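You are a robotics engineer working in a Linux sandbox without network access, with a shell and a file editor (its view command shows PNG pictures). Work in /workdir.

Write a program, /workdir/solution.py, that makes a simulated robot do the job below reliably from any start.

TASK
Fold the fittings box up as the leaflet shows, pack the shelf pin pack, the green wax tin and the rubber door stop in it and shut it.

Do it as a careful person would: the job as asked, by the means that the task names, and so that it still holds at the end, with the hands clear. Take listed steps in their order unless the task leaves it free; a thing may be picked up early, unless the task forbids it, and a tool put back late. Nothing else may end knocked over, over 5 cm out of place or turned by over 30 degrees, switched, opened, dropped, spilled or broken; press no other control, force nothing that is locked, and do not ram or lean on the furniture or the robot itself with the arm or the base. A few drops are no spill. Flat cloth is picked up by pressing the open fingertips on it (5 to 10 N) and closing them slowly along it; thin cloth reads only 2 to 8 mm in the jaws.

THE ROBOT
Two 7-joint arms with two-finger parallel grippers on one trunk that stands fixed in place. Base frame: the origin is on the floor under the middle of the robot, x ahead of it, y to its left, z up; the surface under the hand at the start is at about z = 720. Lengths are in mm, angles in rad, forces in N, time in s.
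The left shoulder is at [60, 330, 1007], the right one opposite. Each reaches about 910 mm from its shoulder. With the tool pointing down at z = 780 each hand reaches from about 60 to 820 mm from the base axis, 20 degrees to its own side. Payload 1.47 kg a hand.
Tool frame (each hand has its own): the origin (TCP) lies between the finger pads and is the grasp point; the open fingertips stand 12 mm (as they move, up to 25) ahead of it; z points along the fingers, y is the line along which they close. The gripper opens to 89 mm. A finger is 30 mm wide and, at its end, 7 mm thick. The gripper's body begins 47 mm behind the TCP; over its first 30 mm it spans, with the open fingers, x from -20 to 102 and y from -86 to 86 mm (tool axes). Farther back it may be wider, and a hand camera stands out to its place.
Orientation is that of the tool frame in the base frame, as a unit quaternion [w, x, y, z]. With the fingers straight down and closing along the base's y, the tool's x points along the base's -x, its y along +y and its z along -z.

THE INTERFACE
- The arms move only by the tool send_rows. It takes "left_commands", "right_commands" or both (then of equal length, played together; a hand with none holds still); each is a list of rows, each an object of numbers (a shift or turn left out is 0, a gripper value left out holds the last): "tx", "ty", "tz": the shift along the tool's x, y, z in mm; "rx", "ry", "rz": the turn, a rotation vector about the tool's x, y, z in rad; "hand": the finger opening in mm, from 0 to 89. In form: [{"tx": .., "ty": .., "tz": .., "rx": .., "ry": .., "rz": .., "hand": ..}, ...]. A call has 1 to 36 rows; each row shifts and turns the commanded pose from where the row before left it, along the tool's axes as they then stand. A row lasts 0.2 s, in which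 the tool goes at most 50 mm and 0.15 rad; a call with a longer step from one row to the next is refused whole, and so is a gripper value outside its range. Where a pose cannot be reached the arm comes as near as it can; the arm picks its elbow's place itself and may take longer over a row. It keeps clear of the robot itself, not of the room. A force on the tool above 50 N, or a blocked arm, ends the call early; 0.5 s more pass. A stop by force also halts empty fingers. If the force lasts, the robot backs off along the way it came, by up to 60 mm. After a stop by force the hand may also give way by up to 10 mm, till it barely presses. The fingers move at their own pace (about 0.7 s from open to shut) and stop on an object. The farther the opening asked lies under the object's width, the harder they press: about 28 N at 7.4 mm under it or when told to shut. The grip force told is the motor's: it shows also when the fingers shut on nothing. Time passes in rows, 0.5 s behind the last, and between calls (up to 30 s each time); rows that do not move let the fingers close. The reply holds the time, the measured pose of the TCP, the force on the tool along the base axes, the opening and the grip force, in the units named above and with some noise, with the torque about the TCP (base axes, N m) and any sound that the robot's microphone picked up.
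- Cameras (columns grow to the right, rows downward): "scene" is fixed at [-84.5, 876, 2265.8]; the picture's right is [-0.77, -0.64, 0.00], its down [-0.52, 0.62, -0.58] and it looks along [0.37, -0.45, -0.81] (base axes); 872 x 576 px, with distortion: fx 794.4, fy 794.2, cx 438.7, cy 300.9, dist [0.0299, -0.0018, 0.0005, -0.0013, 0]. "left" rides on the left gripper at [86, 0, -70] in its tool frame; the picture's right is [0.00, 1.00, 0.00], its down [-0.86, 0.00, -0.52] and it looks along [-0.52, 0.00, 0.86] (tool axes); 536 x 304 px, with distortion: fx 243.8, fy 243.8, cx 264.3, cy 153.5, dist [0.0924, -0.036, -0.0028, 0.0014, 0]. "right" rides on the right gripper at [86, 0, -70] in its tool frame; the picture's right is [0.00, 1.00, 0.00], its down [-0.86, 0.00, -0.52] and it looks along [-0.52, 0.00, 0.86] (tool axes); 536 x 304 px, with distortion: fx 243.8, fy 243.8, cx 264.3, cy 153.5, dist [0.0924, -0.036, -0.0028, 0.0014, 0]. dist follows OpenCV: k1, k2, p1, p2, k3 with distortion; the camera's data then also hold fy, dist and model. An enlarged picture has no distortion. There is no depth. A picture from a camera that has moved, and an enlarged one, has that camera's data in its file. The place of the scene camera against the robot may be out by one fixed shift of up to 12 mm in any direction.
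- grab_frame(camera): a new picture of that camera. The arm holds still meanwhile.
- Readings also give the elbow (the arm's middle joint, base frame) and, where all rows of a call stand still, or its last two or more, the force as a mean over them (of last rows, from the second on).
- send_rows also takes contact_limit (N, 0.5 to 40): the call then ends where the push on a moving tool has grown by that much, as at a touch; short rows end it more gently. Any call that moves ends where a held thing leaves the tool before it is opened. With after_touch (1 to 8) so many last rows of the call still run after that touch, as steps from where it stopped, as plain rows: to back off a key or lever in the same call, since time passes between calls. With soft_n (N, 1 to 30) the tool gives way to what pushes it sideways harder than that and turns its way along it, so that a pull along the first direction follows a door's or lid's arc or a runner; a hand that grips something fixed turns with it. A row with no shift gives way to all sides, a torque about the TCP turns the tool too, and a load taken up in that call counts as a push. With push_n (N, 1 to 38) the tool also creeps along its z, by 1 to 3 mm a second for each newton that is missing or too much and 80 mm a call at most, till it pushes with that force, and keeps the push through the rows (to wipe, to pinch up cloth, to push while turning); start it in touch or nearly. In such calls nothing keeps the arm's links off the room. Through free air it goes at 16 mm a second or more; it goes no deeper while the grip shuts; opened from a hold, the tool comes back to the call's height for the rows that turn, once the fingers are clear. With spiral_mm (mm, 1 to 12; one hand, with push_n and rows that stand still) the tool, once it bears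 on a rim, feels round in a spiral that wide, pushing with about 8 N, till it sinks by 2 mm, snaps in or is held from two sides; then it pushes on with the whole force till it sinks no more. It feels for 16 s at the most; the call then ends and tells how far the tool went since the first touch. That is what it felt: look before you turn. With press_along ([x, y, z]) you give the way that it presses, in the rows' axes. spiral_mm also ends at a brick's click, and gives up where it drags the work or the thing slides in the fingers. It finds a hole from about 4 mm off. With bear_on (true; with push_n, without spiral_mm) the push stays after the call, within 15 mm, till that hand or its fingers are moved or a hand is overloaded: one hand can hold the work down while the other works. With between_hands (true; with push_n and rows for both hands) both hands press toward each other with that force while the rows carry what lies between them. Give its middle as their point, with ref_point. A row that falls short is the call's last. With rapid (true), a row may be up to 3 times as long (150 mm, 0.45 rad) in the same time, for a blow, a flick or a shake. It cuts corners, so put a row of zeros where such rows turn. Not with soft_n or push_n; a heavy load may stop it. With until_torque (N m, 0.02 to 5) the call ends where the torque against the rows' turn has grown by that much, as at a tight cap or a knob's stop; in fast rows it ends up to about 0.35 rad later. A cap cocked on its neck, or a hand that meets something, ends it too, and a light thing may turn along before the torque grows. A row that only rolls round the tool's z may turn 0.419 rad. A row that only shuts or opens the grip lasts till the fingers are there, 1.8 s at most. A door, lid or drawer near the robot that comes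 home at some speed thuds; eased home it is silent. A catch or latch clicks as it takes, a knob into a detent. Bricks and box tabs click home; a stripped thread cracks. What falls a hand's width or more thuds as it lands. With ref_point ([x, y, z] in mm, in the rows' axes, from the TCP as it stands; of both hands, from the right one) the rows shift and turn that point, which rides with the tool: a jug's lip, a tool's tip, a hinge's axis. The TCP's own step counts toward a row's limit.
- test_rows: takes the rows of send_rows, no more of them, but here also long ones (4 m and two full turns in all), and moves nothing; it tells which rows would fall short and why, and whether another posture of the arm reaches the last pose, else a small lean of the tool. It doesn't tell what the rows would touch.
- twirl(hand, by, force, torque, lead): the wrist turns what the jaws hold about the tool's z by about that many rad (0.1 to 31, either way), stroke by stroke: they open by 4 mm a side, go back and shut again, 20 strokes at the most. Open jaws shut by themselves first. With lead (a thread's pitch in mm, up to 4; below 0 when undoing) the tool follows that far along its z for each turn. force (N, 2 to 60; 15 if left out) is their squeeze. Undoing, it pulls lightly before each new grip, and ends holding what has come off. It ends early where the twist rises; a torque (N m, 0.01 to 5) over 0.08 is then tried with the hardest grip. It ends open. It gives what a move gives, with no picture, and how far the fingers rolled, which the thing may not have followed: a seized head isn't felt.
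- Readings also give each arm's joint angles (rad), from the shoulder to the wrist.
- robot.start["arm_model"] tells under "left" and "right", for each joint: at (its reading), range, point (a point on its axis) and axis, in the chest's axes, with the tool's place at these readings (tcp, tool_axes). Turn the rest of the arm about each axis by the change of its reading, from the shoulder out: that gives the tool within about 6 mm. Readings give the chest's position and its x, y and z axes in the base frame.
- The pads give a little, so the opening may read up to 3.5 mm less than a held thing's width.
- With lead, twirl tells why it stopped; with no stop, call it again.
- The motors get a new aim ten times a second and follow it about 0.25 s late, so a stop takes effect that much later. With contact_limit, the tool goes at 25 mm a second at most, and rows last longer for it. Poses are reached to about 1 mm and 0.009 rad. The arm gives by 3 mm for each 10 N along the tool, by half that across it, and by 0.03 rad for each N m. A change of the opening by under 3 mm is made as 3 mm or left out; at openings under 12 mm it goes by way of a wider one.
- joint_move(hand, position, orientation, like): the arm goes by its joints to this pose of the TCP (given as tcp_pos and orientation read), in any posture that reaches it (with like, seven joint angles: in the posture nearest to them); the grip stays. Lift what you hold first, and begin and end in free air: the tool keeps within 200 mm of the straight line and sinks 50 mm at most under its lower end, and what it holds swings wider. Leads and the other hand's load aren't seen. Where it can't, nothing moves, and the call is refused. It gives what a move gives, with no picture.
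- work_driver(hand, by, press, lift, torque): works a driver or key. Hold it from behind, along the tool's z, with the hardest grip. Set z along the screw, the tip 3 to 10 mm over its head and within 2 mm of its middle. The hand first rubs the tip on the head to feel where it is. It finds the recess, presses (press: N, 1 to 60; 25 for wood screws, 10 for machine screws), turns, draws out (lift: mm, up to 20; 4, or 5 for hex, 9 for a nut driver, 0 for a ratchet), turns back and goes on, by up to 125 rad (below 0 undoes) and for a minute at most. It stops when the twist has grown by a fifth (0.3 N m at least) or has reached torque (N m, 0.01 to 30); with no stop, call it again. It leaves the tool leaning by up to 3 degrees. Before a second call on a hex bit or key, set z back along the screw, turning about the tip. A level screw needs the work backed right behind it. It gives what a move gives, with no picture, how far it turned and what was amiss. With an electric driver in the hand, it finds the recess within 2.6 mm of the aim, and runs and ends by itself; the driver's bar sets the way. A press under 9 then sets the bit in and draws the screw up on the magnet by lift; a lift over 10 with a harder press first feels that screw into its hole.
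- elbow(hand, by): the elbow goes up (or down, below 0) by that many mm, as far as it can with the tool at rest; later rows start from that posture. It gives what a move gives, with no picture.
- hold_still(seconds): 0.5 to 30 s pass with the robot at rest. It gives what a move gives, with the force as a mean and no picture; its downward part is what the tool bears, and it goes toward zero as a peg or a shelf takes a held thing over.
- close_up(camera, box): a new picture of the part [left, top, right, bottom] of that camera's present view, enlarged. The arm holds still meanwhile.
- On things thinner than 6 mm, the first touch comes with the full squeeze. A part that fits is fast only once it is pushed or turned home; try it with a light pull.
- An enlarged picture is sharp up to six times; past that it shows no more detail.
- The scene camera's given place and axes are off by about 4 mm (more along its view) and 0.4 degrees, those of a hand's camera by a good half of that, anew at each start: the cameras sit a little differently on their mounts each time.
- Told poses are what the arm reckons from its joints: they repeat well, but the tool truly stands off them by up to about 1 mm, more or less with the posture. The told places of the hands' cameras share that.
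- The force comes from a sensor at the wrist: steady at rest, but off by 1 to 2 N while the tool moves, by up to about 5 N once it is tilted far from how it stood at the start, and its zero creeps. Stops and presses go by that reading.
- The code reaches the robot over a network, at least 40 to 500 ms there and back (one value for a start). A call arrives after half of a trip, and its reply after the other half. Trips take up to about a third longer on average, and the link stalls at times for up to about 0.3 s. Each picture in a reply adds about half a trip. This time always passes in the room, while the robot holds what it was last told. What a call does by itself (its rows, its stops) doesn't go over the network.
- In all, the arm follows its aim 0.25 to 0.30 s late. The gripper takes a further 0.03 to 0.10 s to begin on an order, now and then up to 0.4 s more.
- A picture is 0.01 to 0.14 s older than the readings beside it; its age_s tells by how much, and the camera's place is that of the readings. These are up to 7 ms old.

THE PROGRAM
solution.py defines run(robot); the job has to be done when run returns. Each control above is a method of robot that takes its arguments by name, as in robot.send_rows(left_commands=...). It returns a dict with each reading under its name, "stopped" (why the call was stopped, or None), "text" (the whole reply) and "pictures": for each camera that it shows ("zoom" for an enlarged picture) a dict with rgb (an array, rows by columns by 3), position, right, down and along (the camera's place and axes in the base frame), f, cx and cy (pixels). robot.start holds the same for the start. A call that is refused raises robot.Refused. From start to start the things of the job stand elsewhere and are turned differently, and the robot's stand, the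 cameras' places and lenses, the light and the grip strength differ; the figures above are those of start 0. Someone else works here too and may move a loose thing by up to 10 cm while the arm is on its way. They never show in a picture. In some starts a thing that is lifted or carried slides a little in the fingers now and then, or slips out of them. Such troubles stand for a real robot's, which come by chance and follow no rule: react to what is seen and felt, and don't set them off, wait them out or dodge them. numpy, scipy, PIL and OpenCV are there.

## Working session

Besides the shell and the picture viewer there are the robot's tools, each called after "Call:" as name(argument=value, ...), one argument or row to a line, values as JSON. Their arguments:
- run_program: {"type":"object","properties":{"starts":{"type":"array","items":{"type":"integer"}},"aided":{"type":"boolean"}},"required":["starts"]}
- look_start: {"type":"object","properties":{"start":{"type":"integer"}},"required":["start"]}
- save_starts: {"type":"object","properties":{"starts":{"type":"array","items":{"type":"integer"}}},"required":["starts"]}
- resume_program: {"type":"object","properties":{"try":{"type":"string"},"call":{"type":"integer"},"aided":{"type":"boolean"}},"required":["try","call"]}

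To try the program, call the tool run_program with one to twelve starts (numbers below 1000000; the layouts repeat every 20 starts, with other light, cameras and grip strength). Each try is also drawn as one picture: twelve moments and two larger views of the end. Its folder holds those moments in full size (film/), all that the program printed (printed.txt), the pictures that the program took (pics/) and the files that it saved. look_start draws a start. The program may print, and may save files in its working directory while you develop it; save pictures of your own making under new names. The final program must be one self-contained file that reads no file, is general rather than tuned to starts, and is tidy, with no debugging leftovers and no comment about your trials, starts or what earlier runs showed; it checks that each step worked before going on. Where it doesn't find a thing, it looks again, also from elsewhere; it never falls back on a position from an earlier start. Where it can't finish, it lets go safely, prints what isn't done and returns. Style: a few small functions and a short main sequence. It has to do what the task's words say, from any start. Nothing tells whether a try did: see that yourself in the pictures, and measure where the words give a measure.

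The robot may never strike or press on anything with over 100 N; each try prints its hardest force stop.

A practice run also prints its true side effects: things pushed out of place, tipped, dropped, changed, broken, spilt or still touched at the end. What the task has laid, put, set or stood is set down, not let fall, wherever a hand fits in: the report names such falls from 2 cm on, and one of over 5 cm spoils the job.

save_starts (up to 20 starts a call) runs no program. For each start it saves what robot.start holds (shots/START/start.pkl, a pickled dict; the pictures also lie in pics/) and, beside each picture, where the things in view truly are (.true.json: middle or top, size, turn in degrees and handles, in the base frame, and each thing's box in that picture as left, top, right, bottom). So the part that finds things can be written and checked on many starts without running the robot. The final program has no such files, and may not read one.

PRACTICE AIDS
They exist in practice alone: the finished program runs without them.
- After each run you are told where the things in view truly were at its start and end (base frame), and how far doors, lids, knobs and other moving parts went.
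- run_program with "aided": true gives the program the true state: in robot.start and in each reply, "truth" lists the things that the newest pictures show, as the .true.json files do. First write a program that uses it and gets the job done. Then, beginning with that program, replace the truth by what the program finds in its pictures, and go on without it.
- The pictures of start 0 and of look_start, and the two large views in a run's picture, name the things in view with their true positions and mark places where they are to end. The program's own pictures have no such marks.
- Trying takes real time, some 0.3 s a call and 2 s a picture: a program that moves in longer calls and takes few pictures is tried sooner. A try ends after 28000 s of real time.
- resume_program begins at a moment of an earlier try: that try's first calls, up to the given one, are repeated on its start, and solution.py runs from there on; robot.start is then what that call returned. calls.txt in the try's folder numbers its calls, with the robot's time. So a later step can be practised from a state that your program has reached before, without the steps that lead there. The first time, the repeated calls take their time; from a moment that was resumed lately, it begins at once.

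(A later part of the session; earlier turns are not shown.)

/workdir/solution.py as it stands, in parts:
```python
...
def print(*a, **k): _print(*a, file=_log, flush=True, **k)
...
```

```bash
cd /workdir && cat dev/arm.py dev/moves.py dev/see.py dev/job.py > solution.py && python3 -m py_compile solution.py && wc -l solution.py && python3 - <<'EOF'
import ast,re
src=open('solution.py').read(); t=ast.parse(src)
names=[n.name for n in ast.walk(t) if isinstance(n,(ast.FunctionDef,ast.ClassDef))]
names+=[x.id for n in t.body if isinstance(n,ast.Assign) for tg in n.targets for x in ast.walk(tg) if isinstance(x,ast.Name)]
for n in set(names):
    if len(re.findall(r'\b'+n+r'\b',src))<2: print('unused',n)
for f in ast.walk(t):
    if isinstance(f,ast.FunctionDef):
        used={x.id for x in ast.walk(f) if isinstance(x,ast.Name) and isinstance(x.ctx,ast.Load)}
        st={x.id for x in ast.walk(f) if isinstance(x,ast.Name) and isinstance(x.ctx,ast.Store)}|{a.arg for a in f.args.args}
        if st-used-{'_','self'}: print(f.name,st-used)
        if f.end_lineno-f.lineno>28: print('long',f.name,f.end_lineno-f.lineno)
print([l for l in src.split('\n') if 'open(' in l or 'truth' in l or 'print(' in l])
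EOF
sed -n 1,75p solution.py; sed -n '/^# ---- The job/,$p' solution.py
```

```text
1210 solution.py
long fold_ear 29
long fit_box 29
["            print(f'Trying to {what}: {trouble}')", '            print(f"Stopped: {trouble}. Not done: {\', \'.join(list(steps)[count:])}.")', "    print('The box is folded, packed and shut.')"]
"""Fold the fittings box as its leaflet shows, pack the three items in it and shut it.

One hand holds the card down while the other bends a crease. After each step a hand camera looks at the box and a
model of the blank is fitted to the picture, which tells where the box now lies and whether the step came off.
Lengths are in mm, angles in degrees and forces in N. Read from the bottom up: run(), the job's steps, seeing,
the hands' moves, the arms.
"""
import re
from contextlib import suppress
from dataclasses import dataclass, replace
from functools import partial

import cv2
import numpy as np
from scipy.spatial.transform import Rotation

TABLE = 720.0
X, Y, Z = np.eye(3)
HANDS = ('left', 'right')
JOINT_STIFFNESS = np.array([1500., 1500., 1000., 1000., 1000., 800., 800.])   # N m / rad
TOOL_GIVE = np.diag([0.15, 0.15, 0.3])                                        # mm / N
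ELBOW_OUT = [-0.7, 0.85, 0.9, 1.8, -0.7, 0.9]                                 # rad
SHOULDER = {'left': (60, 330, 1007), 'right': (60, -330, 1007)}
PAD_WIDTH, PAD_THICK, PAD_FACE = 31.0, 7.0, 5.5
CARD = 3.0                                                                    # its thickness


class Trouble(Exception):
    """A step did not come off."""


def vec(*a):
    return np.array(a, float)


def unit(v):
    return np.asarray(v, float) / np.linalg.norm(v)


def turn(axis, degrees):
    return Rotation.from_rotvec(unit(axis) * np.radians(degrees)).as_matrix()


def sincos(degrees):
    return np.sin(np.radians(degrees)), np.cos(np.radians(degrees))


def wrap(degrees, middle=0.0):
    return (degrees - middle + 180.0) % 360.0 - 180.0 + middle


# ---- The arms ----

def wrist_range(hand, heading):
    """The same heading, in the range through which this wrist can roll."""
    return wrap(heading, 32.0 if hand == 'right' else -32.0)


def finger_reach(gap):
    """How far the fingertips stand ahead of the TCP at this opening."""
    return np.sqrt(55.0 ** 2 - (gap / 2 - 9) ** 2) - 30.0


def tool_axes(heading, lean):
    """Fingers down, camera side toward heading, top leaning by lean (degrees toward x and y)."""
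    upright = turn(Z, heading) @ np.diag([1., -1., -1.])
    return Rotation.from_rotvec(np.radians([-lean[1], lean[0], 0])).as_matrix() @ upright


@dataclass
class Pose:
    tip: np.ndarray      # the point midway between the fingertips
    heading: float
    lean: np.ndarray
    gap: float
# ---- The job's steps ----

@dataclass
class Item:
    name: str
    colour: str
    length: float
    width: float
    height: float
    spot: tuple     # its place in the box

    def outline(self):
        if self.length > self.width:
            return vec(*[(x * self.length / 2, y * self.width / 2, 0) for x in (-1, 1) for y in (-1, 1)])
        return vec(*[(*sincos(angle), 0) for angle in range(0, 360, 20)]) * self.width / 2


ITEMS = [Item('shelf pin pack', 'yellow', 75, 45, 26, (-42, 0)),
         Item('green wax tin', 'green', 49, 49, 24, (42, -26)),
         Item('rubber door stop', 'black', 41, 41, 30, (42, 32))]
LOOKOUTS = [(560, 100), (640, 140), (610, 10), (610, 250), (510, 170), (560, -80)]    # for the left camera
GRIP_LEAN, GRIP_HEIGHT, SET_HEADING = 20.0, 12.0, -90.0
SIDES = {'near': 1, 'far': -1}
TRAY_PLACE = Box(542, -172, 180)    # where both hands reach all round the tray


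def picture(arms, hand):
    return View(arms.call('grab_frame', camera=hand)['pictures'][hand])


def look(arms, hand, camera, heading=0.0, lean=20.0):
    """A picture from a hand's camera at this place (x, y, height), with the fingers open and out of the way."""
    pose = Pose(vec(0, 0, TABLE), wrist_range(hand, heading), -lean * vec(*sincos(heading)[::-1]), 89.0)
    travel(arms, hand, pose.shifted(vec(*camera) + Z * TABLE - pose.tcp - pose.axes @ (86, 0, -70)))
    return picture(arms, hand)


def stand_by(arms, hand):
    """Move a hand out of the other one's way."""
    pose = Pose(vec(450, 200 if hand == 'left' else -420, TABLE + 200), 0.0, vec(0, 0), arms.aim[hand].gap)
    if np.linalg.norm(arms.aim[hand].tip - pose.tip) > 20:
        travel(arms, hand, pose)


def let_go(arms):
    """Open a hand that pinches something, and lift both."""
    for hand in HANDS:
        here = arms.measured(hand)
        with suppress(Trouble):
            if here.gap > arms.aim[hand].gap + 1.5:
                arms.move({hand: [replace(here, gap=min(89, here.gap + 15))] * 4})
            release(arms, hand, 150)


def around(point, radius):
    return np.linalg.norm(GRID - point[:2], axis=2) < radius


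def spot_item(view, item, region):
    """How well the item shows in a region of the table, and its place and turn as a Box."""
    plan = view.plan(item.colour, item.height * 0.7) * np.float32(region)
    return match(plan, [item.outline()], range(0, 180, 3) if item.length > item.width else [0])


def grip_pose(point, heading, gap, height=GRIP_HEIGHT):
    return Pose(vec(*point[:2], TABLE + height), heading, -GRIP_LEAN * vec(*sincos(heading)[::-1]), gap)


def grip_heading(item, place, free):
    """A heading within reach that puts the fingers across the item and clear of its neighbours."""
    away = (place.origin - SHOULDER['left'])[:2]
    outward = np.degrees(np.arctan2(away[1], away[0]))
    if item.length > item.width:
        return wrap(2 * place.yaw, 2 * (outward - 30)) / 2

    def crowding(heading):
        feet = [[(x, side * (item.width / 2 + y), 0) for x in (-24, 20) for y in (8, 30)] for side in (-1, 1)]
        return 1 - free[draw(free.shape, cells(Box(*place.origin[:2], heading).world(feet))) > 0].mean()

    headings = outward + np.arange(-45 if np.linalg.norm(away) > 660 else -120, 46, 15)
    return min(headings, key=lambda heading: crowding(heading) + abs(heading - SET_HEADING) / 1000)


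def pick_up(arms, item, place, free):
    """Close in on an item until two looks agree on where it is, and take it."""
    for _ in range(4):
        heading, before = grip_heading(item, place, free), place
        travel(arms, 'left', grip_pose(place.origin, heading, 89, 110), 110)
        score, place = spot_item(picture(arms, 'left'), item, around(before.origin, 160))
        if score < 0.42:
            raise Trouble(f'the {item.name} is not where it was')
        if np.linalg.norm(place.origin - before.origin) < 18:
            break
    if item.length > item.width:
        heading = wrap(2 * place.yaw, 2 * heading) / 2
    arms.go({'left': [grip_pose(place.origin, heading, item.width + 22, 60)] * 3}, pace=20)
    arms.go({'left': [grip_pose(place.origin, heading, item.width + 22)] * 2}, pace=5, contact_limit=8)
    arms.go({'left': [grip_pose(place.origin, heading, item.width - 6)] * 5})
    if abs(arms.measured('left').gap - item.width + 1) > 3.5:
        raise Trouble(f'the fingers missed the {item.name}')


def set_down(arms, item, point, over):
    """Carry the held item to a point, with its bottom this high over the table, and lower it until it touches."""
    held, height = arms.aim['left'], GRIP_HEIGHT + over
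    arms.carrying = True
    try:
        arms.go({'left': [held.raised(TABLE + height), grip_pose(point, SET_HEADING, held.gap, height)]}, pace=20)
    finally:
        if arms.measured('left').gap > held.gap + 2:
            arms.move({'left': [arms.aim['left'].raised(TABLE + GRIP_HEIGHT - 6)]}, pace=4, contact_limit=4)
        arms.carrying = False
    opened = replace(arms.aim['left'], gap=item.width + 14)
    arms.go({'left': [opened] * 4 + [opened.raised(TABLE + 110)]}, pace=20)


def table_edge(view):
    """How far ahead of the robot the table begins."""
    bare = cv2.morphologyEx(np.uint8(view.plan('table') > 0.5), cv2.MORPH_OPEN, disc(4))
    _, patches, stats, _ = cv2.connectedComponentsWithStats(bare)
    return np.percentile(GRID[patches == 1 + np.argmax(stats[1:, cv2.CC_STAT_AREA]), 0], 0.5)


def work_area(box, blank_place, lid_place):
    """The part of the table that the blank, the tray and the fingers will sweep."""
    swept = [box.toward(blank_place, t).world(corners) for t in np.linspace(0, 1, 8) for corners in panel_corners({})]
    swept += [place.world([(x, y, 0) for x in (-half, half) for y in (front, 100)]) for place, half, front
              in ((blank_place, 165, -140), (TRAY_PLACE, 165, -140), (TRAY_PLACE, 40, -260), (lid_place, 110, -85))]
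    return cv2.dilate(draw(GRID.shape, map(cells, swept)), disc(8 / CELL)) > 0


def free_spot(free, near):
    """A roomy spot on the free table within the left hand's reach, not far from near."""
    room = cv2.distanceTransform(cv2.morphologyEx(np.uint8(free), cv2.MORPH_CLOSE, disc(2)), cv2.DIST_L2, 5) * CELL
    room *= (abs(GRID[..., 0] - 565) < 145) & (GRID[..., 1] > 0)
    merit = np.minimum(room, 70) - 0.02 * np.linalg.norm(GRID - near[:2], axis=2)
    best = np.unravel_index(np.argmax(merit), room.shape)
    if room[best] < 35:
        raise Trouble('there is no room to put things aside')
    return GRID[best]


class Job:
    """What is known of the box, the items and the free table, and the looks that keep it up to date."""

    def __init__(self, robot):
        self.arms, self.camera_error = Arms(robot), np.zeros(3)
        self.box = TRAY_PLACE    # until the box has been seen, this only aims the first look
        self.folds = {name: 0.0 for name in PANELS if name != 'base'}
        self.places = {}
        self.view = self.edge = self.free = self.goal = self.lid_place = None

    def inspect(self, expected=(), turned=45):
        """Find the box anew from above, and measure the creases that are given with their expected angles."""
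        stand_by(self.arms, 'left')
        for aside in ((0, 0), (0, 0), (30, -90), (-30, 90)):
            x, y = self.box.world((0, 50, 0))[:2] + aside
            self.view = look(self.arms, 'right', (np.clip(x, 520, 620), y, 430))
            self.view.position -= self.camera_error
            folds, before = {**self.folds, **dict(expected)}, self.box
            yaws = before.yaw + np.arange(-turned, turned + 1, 5)
            score, box = match(self.view.plan('card', CARD), panel_corners(folds), yaws)
            if score > 0.4:
                self.box, self.folds = fit_box(self.view, box, folds, list(expected))
                if self.box.near(before, 60, 180):
                    return stand_by(self.arms, 'right')
        raise Trouble('the box is nowhere to be seen')

    def calibrate(self):
        """The camera's error turns with the hand and the blank does not, so a look at a half turn tells them apart."""
        x, y, _ = self.box.world((0, 50, 0))
        view = look(self.arms, 'right', (min(x, 550), y, 390), heading=180)
        stand_by(self.arms, 'right')
        error = (self.box.origin - fit_box(view, self.box, self.folds)[0].origin) / 2
        if np.linalg.norm(error) > 12:
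            raise Trouble('the blank does not show in the same place twice')
        self.camera_error, self.box = error, self.box.shifted(-error)

    def survey(self, items):
        """Look over the table beside the box, from more places while one of these items is missing."""
        stand_by(self.arms, 'right')
        self.free, scores = np.zeros(GRID.shape[:2], bool), {item.name: 0 for item in items}
        for count, lookout in enumerate(LOOKOUTS):
            view = look(self.arms, 'left', (*lookout, 450))
            self.free |= view.plan('table') > 0
            for item in items:
                score, place = spot_item(view, item, around((570, 100), 330) & (GRID[..., 0] > self.edge))
                if score > scores[item.name]:
                    scores[item.name], self.places[item.name] = score, place
            if count and min(scores.values()) > 0.7:
                return
        if min(scores.values()) < 0.5:
            raise Trouble(f'the {min(scores, key=scores.get)} is nowhere to be seen')

    def attempt(self, what, action):
        """Tells whether the action ran to its end."""
        try:
            action()
        except Trouble as trouble:
            print(f'Trying to {what}: {trouble}')
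            let_go(self.arms)
            return False
        return True

    def work(self, what, action, done, tries=4):
        """Do a step, and do it again while it breaks off or a look afterwards shows that it did not come off."""
        for _ in range(tries):
            completed, came_off = self.attempt(what, action), done()
            if completed and came_off:
                return
        if not came_off:
            raise Trouble(f'could not {what}')

    def place_box(self, goal, mm, degrees):
        """Slide the box to where the next creases can be reached, unless it is that near already."""
        self.goal, slide = goal, slide_tray if self.folds['front wall'] > 80 else drag
        for _ in range(3):
            if not self.box.near(goal, mm, degrees):
                self.attempt('slide the box into reach', lambda: slide(self.arms, self.box, goal))
                self.inspect()
        if not self.box.near(goal, 45, 14):
            raise Trouble('could not slide the box into reach')

    def bend(self, what, action, goals):
        """A step whose outcome is the creases' angles; goals gives each as (least, expected, most)."""
        def in_place():
            self.place_box(self.goal, 28, 9)
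            action(self.arms, self.box)

        def reached():
            self.inspect({name: expected for name, (_, expected, _) in goals.items()})
            return all(least <= self.folds[name] <= most for name, (least, _, most) in goals.items())

        self.work(what, in_place, reached)


def clear_table(job, area):
    """Put aside the items that lie in this area."""
    def in_the_way(item):
        return area[draw(area.shape, [cells(job.places[item.name].world(item.outline()))]) > 0].any()

    def put_aside():
        if item := next(filter(in_the_way, ITEMS), None):
            spot = free_spot(job.free & ~area, job.places[item.name].origin)
            pick_up(job.arms, item, job.places[item.name], job.free)
            set_down(job.arms, item, spot, 40)

    def clear():
        job.survey(ITEMS)
        return not any(map(in_the_way, ITEMS))

    if not clear():
        job.work('make room for folding', put_aside, clear, tries=8)


def place_blank(job):
    """Bring the blank square to the robot, with room for a finger between its near side and the table's edge."""
    job.inspect(turned=180)
    job.edge = table_edge(job.view)
    x = np.clip(job.edge + 175, 542, 610)
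    blank_place, job.lid_place = Box(x, -170, 180), Box(max(x - 10, 542), -20, 180)
    clear_table(job, work_area(job.box, blank_place, job.lid_place))
    job.inspect()
    job.place_box(blank_place, 15, 4)
    job.attempt('check the camera', job.calibrate)


def raise_side(job, side):
    sx, anyhow = SIDES[side], (-180, -45, 180)

    def action(arms, box):
        hold(arms, 'left', box.stance('left', (-25 * sx, -55, CARD), 180, -25), 30)
        if job.folds[f'{side} side'] < 70:
            FlatPanel(arms, 'right', box, (101.5 * sx, 20), (sx, 0), 45.5).bend_over(170, squash=25)
        set_upright(arms, box, (101.5 * sx, 20), 84)
        release(arms, 'left')

    job.bend(f'raise the {side} side', action,
             {f'{side} side': (75, 84, 92), f'{side} front ear': anyhow, f'{side} back ear': anyhow})


def fold_ears(job, side):
    sx, inside = SIDES[side], (40, 90, 180)

    def action(arms, box):
        hold(arms, 'left', box.stance('left', (0, -152, CARD), 180, -25), 30)
        for end, sy in (('front', -1), ('back', 1)):
            if job.folds[f'{side} {end} ear'] < 40:
                fold_ear(arms, box, sx, sy)
        set_upright(arms, box, (101.5 * sx, 0), 91)
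        release(arms, 'left')

    job.bend(f'fold the {side} ears in', action,
             {f'{side} side': (86, 90, 100), f'{side} front ear': inside, f'{side} back ear': inside})


def fold_front(job):
    hidden = (-180, 90, 180)
    goals = {'front wall': (80, 90, 105), 'wall top': hidden, 'inner wall': hidden}

    def action(arms, box):
        hold(arms, 'right', box.stance('right', (0, 45, CARD), 180, 25), 30)
        if sum(job.folds[name] for name in goals) < 120:
            panel = FlatPanel(arms, 'left', box, (0, -121.5), (0, -1), 49.5)
            if (error := panel.catch()) is not None:
                panel.tilt()
                box = box.shifted(error * (np.linalg.norm(error) < 8))
            raise_front(arms, box)
            crease_inner_wall(arms, box)
        arms.clicks = 0
        roll_front(arms, box)
        pinch_front(arms, box)
        press_tabs_home(arms, box)

    job.bend('roll the front wall', action, goals)
    job.folds.update({name: 90 for name in job.folds if re.search('side|ear$|front|top|inner', name)})


def raise_wing(job, side):
    sx = SIDES[side]

    def action(arms, box):
        hold(arms, 'left', box.stance('left', (-30 * sx, 140, CARD), 180, -25), 30)
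        if job.folds[f'{side} wing'] < 100:
            FlatPanel(arms, 'right', box, (97 * sx, 205), (sx, 0), 38).bend_over(170, squash=10)
        set_upright(arms, box, (97 * sx, 205), 94)
        release(arms, 'left')

    job.bend(f'raise the {side} wing', action, {f'{side} wing': (84, 93, 120)})


def fold_flap(job):
    def action(arms, box):
        hold(arms, 'left', box.stance('left', (0, 135, CARD), 180, -25), 30)
        FlatPanel(arms, 'right', box, (0, 265), (0, 1), 36, push=18).bend_over(105)
        release(arms, 'left')

    job.bend('fold the flap', action, {'flap': (35, 60, 90)})


def fold(job):
    """The leaflet's steps up to the open tray, with the lid's wings and flap bent up."""
    place_blank(job)
    for side in SIDES:
        raise_side(job, side)
    fold_ears(job, 'near')
    job.place_box(TRAY_PLACE, 20, 5)
    fold_ears(job, 'far')
    fold_front(job)
    job.place_box(job.lid_place, 12, 4)
    for side in SIDES:
        raise_wing(job, side)
    fold_flap(job)


def pack(job, item):
    def action():
        job.survey([item])
        floor = draw(GRID.shape, [cells(job.box.world([(x, y, 0) for x in (-95, 95) for y in (-65, 70)]))]) > 0
        pick_up(job.arms, item, job.places[item.name], job.free | floor)
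        set_down(job.arms, item, job.box.world((*item.spot, 0)), 62)

    def done():
        job.inspect()
        score, place = spot_item(job.view, item, around(job.box.origin, 160))
        return score > 0.45 and np.linalg.norm(job.box.local(place.origin)[:2] - item.spot) < 14

    job.work(f'pack the {item.name}', action, done, tries=6)


def shut(job):
    def lid_angle():
        return job.folds['back wall'] + job.folds['lid']

    def action():
        arms, box = job.arms, job.box
        if lid_angle() < 160:
            hold(arms, 'left', box.stance('left', (-40, -70.5, 48), 180, -30), 28)
            if job.folds['back wall'] < 15:
                crease_back_wall(arms, box)
            swing_lid(arms, box)
            tuck_flap(arms, box, 68)
        elif lid_angle() <= 175:
            travel(arms, 'left', box.stance('left', (0, -130, 80), 180, -45))
            travel(arms, 'right', astride(box, 72, 4))
            tuck_flap(arms, box, 76)
        stand_by(arms, 'left')
        press_lid(arms, box)

    def done():
        job.arms.call('hold_still', seconds=5)
        job.inspect(dict.fromkeys(('back wall', 'lid', 'flap'), 90))
        if lid_angle() > 150:
            view = look(job.arms, 'right', (*job.box.world((0, 260, 0))[:2], 220), job.box.yaw + 90, -15)
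            job.folds = fit_box(view, job.box, job.folds, ('back wall', 'lid'))[1]
            stand_by(job.arms, 'right')
        return lid_angle() > 175

    job.work('shut the lid', action, done)


def run(robot):
    job = Job(robot)
    steps = {'fold the box': fold,
             **{f'pack the {item.name}': partial(pack, item=item) for item in ITEMS},
             'shut the box': shut}
    for count, step in enumerate(steps.values()):
        try:
            step(job)
        except Trouble as trouble:
            let_go(job.arms)
            print(f"Stopped: {trouble}. Not done: {', '.join(list(steps)[count:])}.")
            return
    print('The box is folded, packed and shut.')
```

Call:
run_program(
  starts=[101,122,145,166,187,209,231,252,278,299,300,315],
)

```text
start 101: the program ran to its end; ended at 1183 s after 516 calls; force stops 0; side effects: none; picture: runs/092_start101/film.png
truly, at the start (base frame, mm): fittings box middle [538.0, -135.0, 722.0], turned -157.0 degrees; shelf pin pack middle [634.0, 243.0, 733.0], turned 9.0 degrees; fittings box inside top [539.0, -137.0, 723.0], turned -157.0 degrees; green wax tin middle [458.0, 93.0, 732.0], turned -17.0 degrees; rubber door stop middle [559.0, 119.0, 735.0], turned -4.0 degrees; fittings box right side middle [424.0, -184.0, 722.0], turned to -0.0 degrees (shut 90.0, open 0.0); fittings box right front ear middle [384.0, -91.0, 722.0], turned to -0.0 degrees (shut 90.0, open 0.0); fittings box front wall middle [498.0, -44.0, 722.0], turned to -0.0 degrees (shut 90.0, open 0.0); fittings box wall top middle [488.0, -20.0, 722.0], turned to 0.0 degrees (shut 90.0, open 0.0); fittings box inner wall middle [478.0, 3.0, 722.0], turned to 0.0 degrees (shut 90.0, open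 0.0); fittings box right back ear middle [463.0, -275.0, 722.0], turned to 0.0 degrees (shut 90.0, open 0.0); fittings box back wall middle [577.0, -226.0, 722.0], turned to -0.1 degrees (shut 90.0, open 0.0); watch cushion middle [433.0, 370.0, 737.0], turned -90.0 degrees; watch cushion middle [513.0, 370.0, 737.0], turned -90.0 degrees; fittings box left side middle [652.0, -86.0, 722.0], turned to -0.0 degrees (shut 90.0, open 0.0); fittings box left front ear middle [611.0, 8.0, 722.0], turned to -0.0 degrees (shut 90.0, open 0.0)
truly, at the end (base frame, mm): fittings box middle [543.0, -18.0, 721.0], turned -180.0 degrees; shelf pin pack middle [587.0, -17.0, 736.0], turned -89.0 degrees; green wax tin middle [501.0, 11.0, 735.0], turned -12.0 degrees; rubber door stop middle [505.0, -43.0, 738.0], turned -10.0 degrees; fittings box wall top middle [543.0, 55.0, 766.0], turned to 91.3 degrees (shut 90.0, open 0.0); fittings box front wall middle [543.0, 59.0, 744.0], turned to 89.4 degrees (shut 90.0, open 0.0); fittings box inner wall middle [543.0, 51.0, 744.0], turned to 87.8 degrees (shut 90.0, open 0.0); watch cushion middle [433.0, 370.0, 737.0], turned -90.0 degrees; fittings box lid flap middle [543.0, 47.0, 744.0], turned to 85.2 degrees (shut 90.0, open 0.0); watch cushion middle [513.0, 370.0, 737.0], turned -90.0 degrees; fittings box right side middle [442.0, -19.0, 744.0], turned to 91.1 degrees (shut 90.0, open 0.0); fittings box right lid wing middle [446.0, -24.0, 747.0], turned to 89.7 degrees (shut 90.0, open 0.0); fittings box lid middle [543.0, -25.0, 764.0], turned to 94.4 degrees (shut 90.0, open 0.0); watch cushion middle [593.0, 370.0, 737.0], turned -90.0 degrees; short divider middle [565.0, 440.0, 753.0], turned 0.0 degrees; ring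 pad middle [673.0, 370.0, 735.0], turned -90.0 degrees
truly, parts that move: fittings box right side turns from 90 (shut) to 0 (open) degrees: -0 at the start, -0 to 160.9 on the way, 91.1 at the end; fittings box right front ear turns from 90 (shut) to 0 (open) degrees: -0 at the start, -78.9 to 168.4 on the way, 89.6 at the end; fittings box front wall turns from 90 (shut) to 0 (open) degrees: -0 at the start, -1.2 to 90.5 on the way, 89.4 at the end; fittings box wall top turns from 90 (shut) to 0 (open) degrees: 0 at the start, -0.2 to 96.8 on the way, 91.3 at the end; fittings box inner wall turns from 90 (shut) to 0 (open) degrees: 0 at the start, 0 to 109 on the way, 87.8 at the end; fittings box right back ear turns from 90 (shut) to 0 (open) degrees: 0 at the start, -78.9 to 168.5 on the way, 89.4 at the end; fittings box back wall turns from 90 (shut) to 0 (open) degrees: -0.1 at the start, -0.2 to 90.6 on the way, 87.3 at the end; fittings box left side turns from 90 (shut) to 0 (open) degrees: -0 at the start, -0 to 160.8 on the way, 90.8 at the end
The box is folded, packed and shut.

start 122: the program ran to its end; ended at 1136 s after 522 calls; force stops 0; side effects: none; picture: runs/092_start122/film.png
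truly, at the start (base frame, mm): fittings box middle [546.0, -156.0, 722.0], turned -138.0 degrees; shelf pin pack middle [526.0, 167.0, 733.0], turned -94.0 degrees; fittings box inside top [547.0, -157.0, 723.0], turned -138.0 degrees; green wax tin middle [596.0, 117.0, 732.0], turned 169.0 degrees; rubber door stop middle [706.0, 105.0, 735.0], turned 52.0 degrees; fittings box right front ear middle [386.0, -163.0, 722.0], turned to -0.0 degrees (shut 90.0, open 0.0); fittings box right side middle [454.0, -239.0, 722.0], turned to -0.0 degrees (shut 90.0, open 0.0); watch cushion middle [433.0, 320.0, 737.0], turned -90.0 degrees; fittings box front wall middle [480.0, -82.0, 722.0], turned to -0.0 degrees (shut 90.0, open 0.0); fittings box wall top middle [463.0, -63.0, 722.0], turned to 0.0 degrees (shut 90.0, open 0.0); watch cushion middle [513.0, 320.0, 737.0], turned -90.0 degrees; fittings box inner wall middle [446.0, -44.0, 722.0], turned to 0.0 degrees (shut 90.0, open 0.0); fittings box right back ear middle [520.0, -312.0, 722.0], turned to 0.0 degrees (shut 90.0, open 0.0); watch cushion middle [593.0, 320.0, 737.0], turned -90.0 degrees; fittings box left front ear middle [571.0, 3.0, 722.0], turned to -0.0 degrees (shut 90.0, open 0.0); fittings box back wall middle [612.0, -230.0, 722.0], turned to -0.1 degrees (shut 90.0, open 0.0)
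truly, at the end (base frame, mm): fittings box middle [542.0, -20.0, 721.0], turned -180.0 degrees; shelf pin pack middle [582.0, -16.0, 736.0], turned -90.0 degrees; fittings box inside top [542.0, -21.0, 723.0], turned -180.0 degrees; green wax tin middle [498.0, 11.0, 735.0], turned 143.0 degrees; rubber door stop middle [499.0, -48.0, 738.0], turned 26.0 degrees; watch cushion middle [513.0, 320.0, 737.0], turned -90.0 degrees; fittings box wall top middle [542.0, 54.0, 766.0], turned to 90.7 degrees (shut 90.0, open 0.0); fittings box front wall middle [542.0, 57.0, 744.0], turned to 89.3 degrees (shut 90.0, open 0.0); fittings box inner wall middle [542.0, 50.0, 744.0], turned to 88.4 degrees (shut 90.0, open 0.0); watch cushion middle [593.0, 320.0, 737.0], turned -90.0 degrees; short divider middle [565.0, 390.0, 753.0], turned 0.0 degrees; fittings box right side middle [441.0, -20.0, 744.0], turned to 90.6 degrees (shut 90.0, open 0.0); fittings box left front ear middle [615.0, 54.0, 744.0], turned to 89.6 degrees (shut 90.0, open 0.0); fittings box lid middle [542.0, -27.0, 765.0], turned to 93.8 degrees (shut 90.0, open 0.0); short divider middle [565.0, 420.0, 753.0], turned 0.0 degrees; ring pad middle [673.0, 320.0, 735.0], turned -90.0 degrees
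truly, parts that move: fittings box right front ear turns from 90 (shut) to 0 (open) degrees: -0 at the start, -78.9 to 168.7 on the way, 89.6 at the end; fittings box right side turns from 90 (shut) to 0 (open) degrees: -0 at the start, -0 to 161.3 on the way, 90.6 at the end; fittings box front wall turns from 90 (shut) to 0 (open) degrees: -0 at the start, -0.5 to 90.5 on the way, 89.3 at the end; fittings box wall top turns from 90 (shut) to 0 (open) degrees: 0 at the start, -0.2 to 97.1 on the way, 90.7 at the end; fittings box inner wall turns from 90 (shut) to 0 (open) degrees: 0 at the start, 0 to 106.2 on the way, 88.4 at the end; fittings box right back ear turns from 90 (shut) to 0 (open) degrees: 0 at the start, -78.9 to 169.3 on the way, 89.4 at the end; fittings box left front ear turns from 90 (shut) to 0 (open) degrees: -0 at the start, -78.9 to 167.9 on the way, 89.6 at the end; fittings box back wall turns from 90 (shut) to 0 (open) degrees: -0.1 at the start, -0.2 to 90.6 on the way, 87.3 at the end
The box is folded, packed and shut.

start 145: the program ran to its end; ended at 1340 s after 572 calls; force stops 0; side effects: none; picture: runs/092_start145/film.png
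truly, at the start (base frame, mm): fittings box middle [606.0, -271.0, 722.0], turned -147.0 degrees; shelf pin pack middle [453.0, 151.0, 733.0], turned -44.0 degrees; fittings box inside top [607.0, -273.0, 723.0], turned -147.0 degrees; green wax tin middle [508.0, -48.0, 732.0], turned 109.0 degrees; rubber door stop middle [540.0, 103.0, 735.0], turned -31.0 degrees; watch cushion middle [513.0, 270.0, 737.0], turned -90.0 degrees; watch cushion middle [433.0, 270.0, 737.0], turned -90.0 degrees; watch cushion middle [593.0, 270.0, 737.0], turned -90.0 degrees; fittings box right front ear middle [447.0, -254.0, 722.0], turned to -0.0 degrees (shut 90.0, open 0.0); short divider middle [565.0, 340.0, 753.0], turned 0.0 degrees; ring pad middle [673.0, 270.0, 735.0], turned -90.0 degrees; fittings box right side middle [503.0, -339.0, 722.0], turned to -0.0 degrees (shut 90.0, open 0.0); short divider middle [565.0, 370.0, 753.0], turned 0.0 degrees; fittings box wall top middle [537.0, -167.0, 722.0], turned to 0.0 degrees (shut 90.0, open 0.0); fittings box inner wall middle [523.0, -145.0, 722.0], turned to 0.0 degrees (shut 90.0, open 0.0); fittings box front wall middle [552.0, -188.0, 722.0], turned to -0.0 degrees (shut 90.0, open 0.0)
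truly, at the end (base frame, mm): rubber door stop middle [501.0, -50.0, 738.0], turned -22.0 degrees; watch cushion middle [433.0, 270.0, 737.0], turned -90.0 degrees; watch cushion middle [513.0, 270.0, 737.0], turned -90.0 degrees; fittings box wall top middle [542.0, 52.0, 766.0], turned to 90.9 degrees (shut 90.0, open 0.0); watch cushion middle [593.0, 270.0, 737.0], turned -90.0 degrees; fittings box front wall middle [542.0, 56.0, 744.0], turned to 89.4 degrees (shut 90.0, open 0.0); short divider middle [565.0, 340.0, 753.0], turned 0.0 degrees; fittings box inner wall middle [542.0, 48.0, 744.0], turned to 88.2 degrees (shut 90.0, open 0.0); short divider middle [565.0, 370.0, 753.0], turned 0.0 degrees; fittings box right side middle [441.0, -22.0, 744.0], turned to 91.1 degrees (shut 90.0, open 0.0); fittings box right lid wing middle [445.0, -26.0, 748.0], turned to 90.1 degrees (shut 90.0, open 0.0); short divider middle [565.0, 400.0, 753.0], turned 0.0 degrees; fittings box lid middle [542.0, -28.0, 765.0], turned to 94.0 degrees (shut 90.0, open 0.0); ring pad middle [673.0, 270.0, 735.0], turned -90.0 degrees; long divider middle [565.0, 430.0, 753.0], turned 0.0 degrees; long divider middle [565.0, 460.0, 753.0], turned 0.0 degrees
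truly, parts that move: fittings box right front ear turns from 90 (shut) to 0 (open) degrees: -0 at the start, -78.9 to 169 on the way, 89.6 at the end; fittings box right side turns from 90 (shut) to 0 (open) degrees: -0 at the start, -0 to 161.2 on the way, 91.1 at the end; fittings box wall top turns from 90 (shut) to 0 (open) degrees: 0 at the start, -0.2 to 97.3 on the way, 90.9 at the end; fittings box inner wall turns from 90 (shut) to 0 (open) degrees: 0 at the start, 0 to 108.9 on the way, 88.2 at the end; fittings box front wall turns from 90 (shut) to 0 (open) degrees: -0 at the start, -0.1 to 90.5 on the way, 89.4 at the end; fittings box back wall turns from 90 (shut) to 0 (open) degrees: -0.1 at the start, -0.1 to 90.6 on the way, 87.3 at the end; fittings box right back ear turns from 90 (shut) to 0 (open) degrees: 0 at the start, -78.9 to 172 on the way, 89.4 at the end; fittings box right lid wing turns from 90 (shut) to 0 (open) degrees: 0 at the start, 0 to 172 on the way, 90.1 at the end
Trying to make room for folding: the fingers missed the rubber door stop
The box is folded, packed and shut.

start 166: the program ran to its end; ended at 1165 s after 520 calls; force stops 0; side effects: none; picture: runs/092_start166/film.png
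truly, at the start (base frame, mm): fittings box middle [570.0, -200.0, 722.0], turned 138.0 degrees; shelf pin pack middle [466.0, 224.0, 733.0], turned -94.0 degrees; fittings box inside top [569.0, -201.0, 723.0], turned 138.0 degrees; green wax tin middle [495.0, 107.0, 732.0], turned -157.0 degrees; rubber door stop middle [605.0, 175.0, 735.0], turned 129.0 degrees; fittings box right back ear middle [412.0, -191.0, 722.0], turned to 0.0 degrees (shut 90.0, open 0.0); fittings box right lid wing middle [355.0, -270.0, 721.0], turned to 0.0 degrees (shut 90.0, open 0.0); fittings box back wall middle [504.0, -274.0, 722.0], turned to -0.1 degrees (shut 90.0, open 0.0); fittings box lid middle [442.0, -344.0, 721.0], turned to 0.1 degrees (shut 90.0, open 0.0); fittings box right side middle [478.0, -117.0, 722.0], turned to -0.0 degrees (shut 90.0, open 0.0); watch cushion middle [433.0, 320.0, 737.0], turned -90.0 degrees; fittings box lid flap middle [382.0, -411.0, 721.0], turned to -0.0 degrees (shut 90.0, open 0.0); watch cushion middle [513.0, 320.0, 737.0], turned -90.0 degrees; fittings box right front ear middle [546.0, -42.0, 722.0], turned to -0.0 degrees (shut 90.0, open 0.0); watch cushion middle [593.0, 320.0, 737.0], turned -90.0 degrees; fittings box left lid wing middle [525.0, -422.0, 721.0], turned to 0.0 degrees (shut 90.0, open 0.0)
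truly, at the end (base frame, mm): rubber door stop middle [499.0, -46.0, 738.0], turned 131.0 degrees; watch cushion middle [433.0, 320.0, 737.0], turned -90.0 degrees; fittings box wall top middle [542.0, 56.0, 766.0], turned to 91.0 degrees (shut 90.0, open 0.0); watch cushion middle [513.0, 320.0, 737.0], turned -90.0 degrees; fittings box front wall middle [542.0, 60.0, 744.0], turned to 89.4 degrees (shut 90.0, open 0.0); fittings box lid flap middle [542.0, 48.0, 745.0], turned to 85.6 degrees (shut 90.0, open 0.0); watch cushion middle [593.0, 320.0, 737.0], turned -90.0 degrees; short divider middle [565.0, 390.0, 753.0], turned 0.0 degrees; fittings box right side middle [441.0, -17.0, 744.0], turned to 90.9 degrees (shut 90.0, open 0.0); fittings box right lid wing middle [445.0, -22.0, 748.0], turned to 89.5 degrees (shut 90.0, open 0.0); fittings box lid middle [542.0, -24.0, 765.0], turned to 94.0 degrees (shut 90.0, open 0.0); short divider middle [565.0, 420.0, 753.0], turned 0.0 degrees; ring pad middle [673.0, 320.0, 735.0], turned -90.0 degrees; short divider middle [565.0, 450.0, 753.0], turned 0.0 degrees; fittings box left side middle [643.0, -17.0, 744.0], turned to 91.0 degrees (shut 90.0, open 0.0); long divider middle [565.0, 480.0, 753.0], turned 0.0 degrees
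truly, parts that move: fittings box right back ear turns from 90 (shut) to 0 (open) degrees: 0 at the start, -78.9 to 171.3 on the way, 89.4 at the end; fittings box right lid wing turns from 90 (shut) to 0 (open) degrees: 0 at the start, 0 to 172 on the way, 89.5 at the end; fittings box back wall turns from 90 (shut) to 0 (open) degrees: -0.1 at the start, -0.2 to 90.6 on the way, 87.3 at the end; fittings box lid turns from 90 (shut) to 0 (open) degrees: 0.1 at the start, -0.8 to 94 on the way, 94 at the end; fittings box right side turns from 90 (shut) to 0 (open) degrees: -0 at the start, -0 to 161.3 on the way, 90.9 at the end; fittings box lid flap turns from 90 (shut) to 0 (open) degrees: -0 at the start, -0 to 106.4 on the way, 85.6 at the end; fittings box right front ear turns from 90 (shut) to 0 (open) degrees: -0 at the start, -78.9 to 169.1 on the way, 89.6 at the end; fittings box left lid wing turns from 90 (shut) to 0 (open) degrees: 0 at the start, 0 to 172 on the way, 94.1 at the end
The box is folded, packed and shut.

start 187: the program ran to its end; ended at 1237 s after 553 calls; force stops 0; side effects: none; picture: runs/092_start187/film.png
truly, at the start (base frame, mm): fittings box middle [529.0, -193.0, 721.0], turned -154.0 degrees; shelf pin pack middle [536.0, 47.0, 733.0], turned -108.0 degrees; fittings box inside top [530.0, -195.0, 723.0], turned -154.0 degrees; green wax tin middle [590.0, 141.0, 732.0], turned -83.0 degrees; rubber door stop middle [423.0, -34.0, 735.0], turned 11.0 degrees; fittings box right side middle [418.0, -248.0, 721.0], turned to 0.0 degrees (shut 90.0, open 0.0); fittings box right front ear middle [373.0, -156.0, 721.0], turned to 0.0 degrees (shut 90.0, open 0.0); watch cushion middle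 [433.0, 220.0, 737.0], turned -90.0 degrees; watch cushion middle [513.0, 220.0, 737.0], turned -90.0 degrees; fittings box front wall middle [486.0, -104.0, 721.0], turned to 0.0 degrees (shut 90.0, open 0.0); fittings box wall top middle [474.0, -81.0, 722.0], turned to -0.0 degrees (shut 90.0, open 0.0); fittings box right back ear middle [461.0, -336.0, 721.0], turned to 0.0 degrees (shut 90.0, open 0.0); fittings box inner wall middle [463.0, -58.0, 722.0], turned to 0.0 degrees (shut 90.0, open 0.0); short divider middle [565.0, 290.0, 753.0], turned 0.0 degrees; fittings box back wall middle [573.0, -283.0, 721.0], turned to -0.0 degrees (shut 90.0, open 0.0); watch cushion middle [593.0, 220.0, 737.0], turned -90.0 degrees
truly, at the end (base frame, mm): fittings box middle [545.0, -21.0, 721.0], turned 180.0 degrees; shelf pin pack middle [585.0, -21.0, 736.0], turned -90.0 degrees; fittings box inside top [545.0, -23.0, 723.0], turned 180.0 degrees; green wax tin middle [499.0, 5.0, 735.0], turned -80.0 degrees; rubber door stop middle [500.0, -47.0, 738.0], turned -5.0 degrees; watch cushion middle [433.0, 220.0, 737.0], turned -90.0 degrees; watch cushion middle [513.0, 220.0, 737.0], turned -90.0 degrees; short divider middle [565.0, 290.0, 753.0], turned 0.0 degrees; fittings box wall top middle [546.0, 52.0, 767.0], turned to 89.5 degrees (shut 90.0, open 0.0); watch cushion middle [593.0, 220.0, 737.0], turned -90.0 degrees; fittings box front wall middle [546.0, 56.0, 744.0], turned to 89.3 degrees (shut 90.0, open 0.0); fittings box inner wall middle [546.0, 48.0, 744.0], turned to 89.6 degrees (shut 90.0, open 0.0); fittings box right side middle [444.0, -21.0, 744.0], turned to 90.4 degrees (shut 90.0, open 0.0); fittings box right lid wing middle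 [448.0, -25.0, 748.0], turned to 89.2 degrees (shut 90.0, open 0.0); fittings box lid middle [545.0, -28.0, 765.0], turned to 93.6 degrees (shut 90.0, open 0.0); ring pad middle [673.0, 220.0, 735.0], turned -90.0 degrees
truly, parts that move: fittings box right side turns from 90 (shut) to 0 (open) degrees: 0 at the start, 0 to 161.2 on the way, 90.4 at the end; fittings box right front ear turns from 90 (shut) to 0 (open) degrees: 0 at the start, -78.9 to 170.8 on the way, 89.6 at the end; fittings box front wall turns from 90 (shut) to 0 (open) degrees: 0 at the start, -1 to 90.5 on the way, 89.3 at the end; fittings box wall top turns from 90 (shut) to 0 (open) degrees: -0 at the start, -0.2 to 90.8 on the way, 89.5 at the end; fittings box right back ear turns from 90 (shut) to 0 (open) degrees: 0 at the start, -78.9 to 171.6 on the way, 89.4 at the end; fittings box inner wall turns from 90 (shut) to 0 (open) degrees: 0 at the start, 0 to 112 on the way, 89.6 at the end; fittings box back wall turns from 90 (shut) to 0 (open) degrees: -0 at the start, -0.6 to 90.6 on the way, 87.2 at the end; fittings box right lid wing turns from 90 (shut) to 0 (open) degrees: 0 at the start, 0 to 172 on the way, 89.2 at the end
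Trying to pack the rubber door stop: the fingers missed the rubber door stop
The box is folded, packed and shut.

start 209: the program ran to its end; ended at 1163 s after 531 calls; force stops 0; side effects: none; picture: runs/092_start209/film.png
truly, at the start (base frame, mm): fittings box middle [549.0, -128.0, 722.0], turned -142.0 degrees; shelf pin pack middle [640.0, 123.0, 733.0], turned 145.0 degrees; fittings box inside top [550.0, -130.0, 723.0], turned -142.0 degrees; green wax tin middle [544.0, 151.0, 732.0], turned -22.0 degrees; rubber door stop middle [432.0, 158.0, 735.0], turned -147.0 degrees; fittings box right side middle [450.0, -204.0, 722.0], turned to -0.0 degrees (shut 90.0, open 0.0); fittings box left front ear middle [584.0, 28.0, 722.0], turned to -0.0 degrees (shut 90.0, open 0.0); fittings box right front ear middle [388.0, -124.0, 722.0], turned to -0.0 degrees (shut 90.0, open 0.0); fittings box inner wall middle [456.0, -9.0, 722.0], turned to 0.0 degrees (shut 90.0, open 0.0); watch cushion middle [513.0, 370.0, 737.0], turned -90.0 degrees; watch cushion middle [433.0, 370.0, 737.0], turned -90.0 degrees; fittings box wall top middle [472.0, -29.0, 722.0], turned to 0.0 degrees (shut 90.0, open 0.0); fittings box front wall middle [488.0, -50.0, 722.0], turned to -0.0 degrees (shut 90.0, open 0.0); watch cushion middle [593.0, 370.0, 737.0], turned -90.0 degrees; fittings box right back ear middle [511.0, -282.0, 722.0], turned to 0.0 degrees (shut 90.0, open 0.0); fittings box back wall middle [609.0, -207.0, 722.0], turned to -0.1 degrees (shut 90.0, open 0.0)
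truly, at the end (base frame, mm): fittings box middle [543.0, -18.0, 721.0], turned -180.0 degrees; rubber door stop middle [500.0, -42.0, 738.0], turned -153.0 degrees; fittings box wall top middle [543.0, 56.0, 766.0], turned to 91.4 degrees (shut 90.0, open 0.0); fittings box front wall middle [543.0, 59.0, 744.0], turned to 89.4 degrees (shut 90.0, open 0.0); fittings box inner wall middle [543.0, 52.0, 744.0], turned to 87.7 degrees (shut 90.0, open 0.0); watch cushion middle [513.0, 370.0, 737.0], turned -90.0 degrees; fittings box right side middle [442.0, -18.0, 744.0], turned to 91.1 degrees (shut 90.0, open 0.0); watch cushion middle [593.0, 370.0, 737.0], turned -90.0 degrees; short divider middle [565.0, 440.0, 753.0], turned 0.0 degrees; ring pad middle [673.0, 370.0, 735.0], turned -90.0 degrees; short divider middle [565.0, 470.0, 753.0], turned 0.0 degrees; fittings box back wall middle [543.0, -95.0, 744.0], turned to 87.3 degrees (shut 90.0, open 0.0); short divider middle [565.0, 500.0, 753.0], turned 0.0 degrees; long divider middle [565.0, 530.0, 753.0], turned 0.0 degrees; long divider middle [565.0, 560.0, 753.0], turned 0.0 degrees; box leaflet middle [869.0, 113.0, 846.0], turned -90.0 degrees
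truly, parts that move: fittings box right side turns from 90 (shut) to 0 (open) degrees: -0 at the start, -0 to 161.2 on the way, 91.1 at the end; fittings box left front ear turns from 90 (shut) to 0 (open) degrees: -0 at the start, -78.9 to 168.3 on the way, 89.6 at the end; fittings box right front ear turns from 90 (shut) to 0 (open) degrees: -0 at the start, -78.9 to 169.7 on the way, 89.6 at the end; fittings box inner wall turns from 90 (shut) to 0 (open) degrees: 0 at the start, 0 to 108.6 on the way, 87.7 at the end; fittings box wall top turns from 90 (shut) to 0 (open) degrees: 0 at the start, -0.2 to 98.2 on the way, 91.4 at the end; fittings box front wall turns from 90 (shut) to 0 (open) degrees: -0 at the start, -0.6 to 90.5 on the way, 89.4 at the end; fittings box right back ear turns from 90 (shut) to 0 (open) degrees: 0 at the start, -78.9 to 170.2 on the way, 89.4 at the end; fittings box back wall turns from 90 (shut) to 0 (open) degrees: -0.1 at the start, -0.5 to 90.6 on the way, 87.3 at the end
Trying to pack the shelf pin pack: the fingers missed the shelf pin pack
The box is folded, packed and shut.

start 231: the program ran to its end; ended at 1300 s after 519 calls; force stops 0; side effects: none; picture: runs/092_start231/film.png
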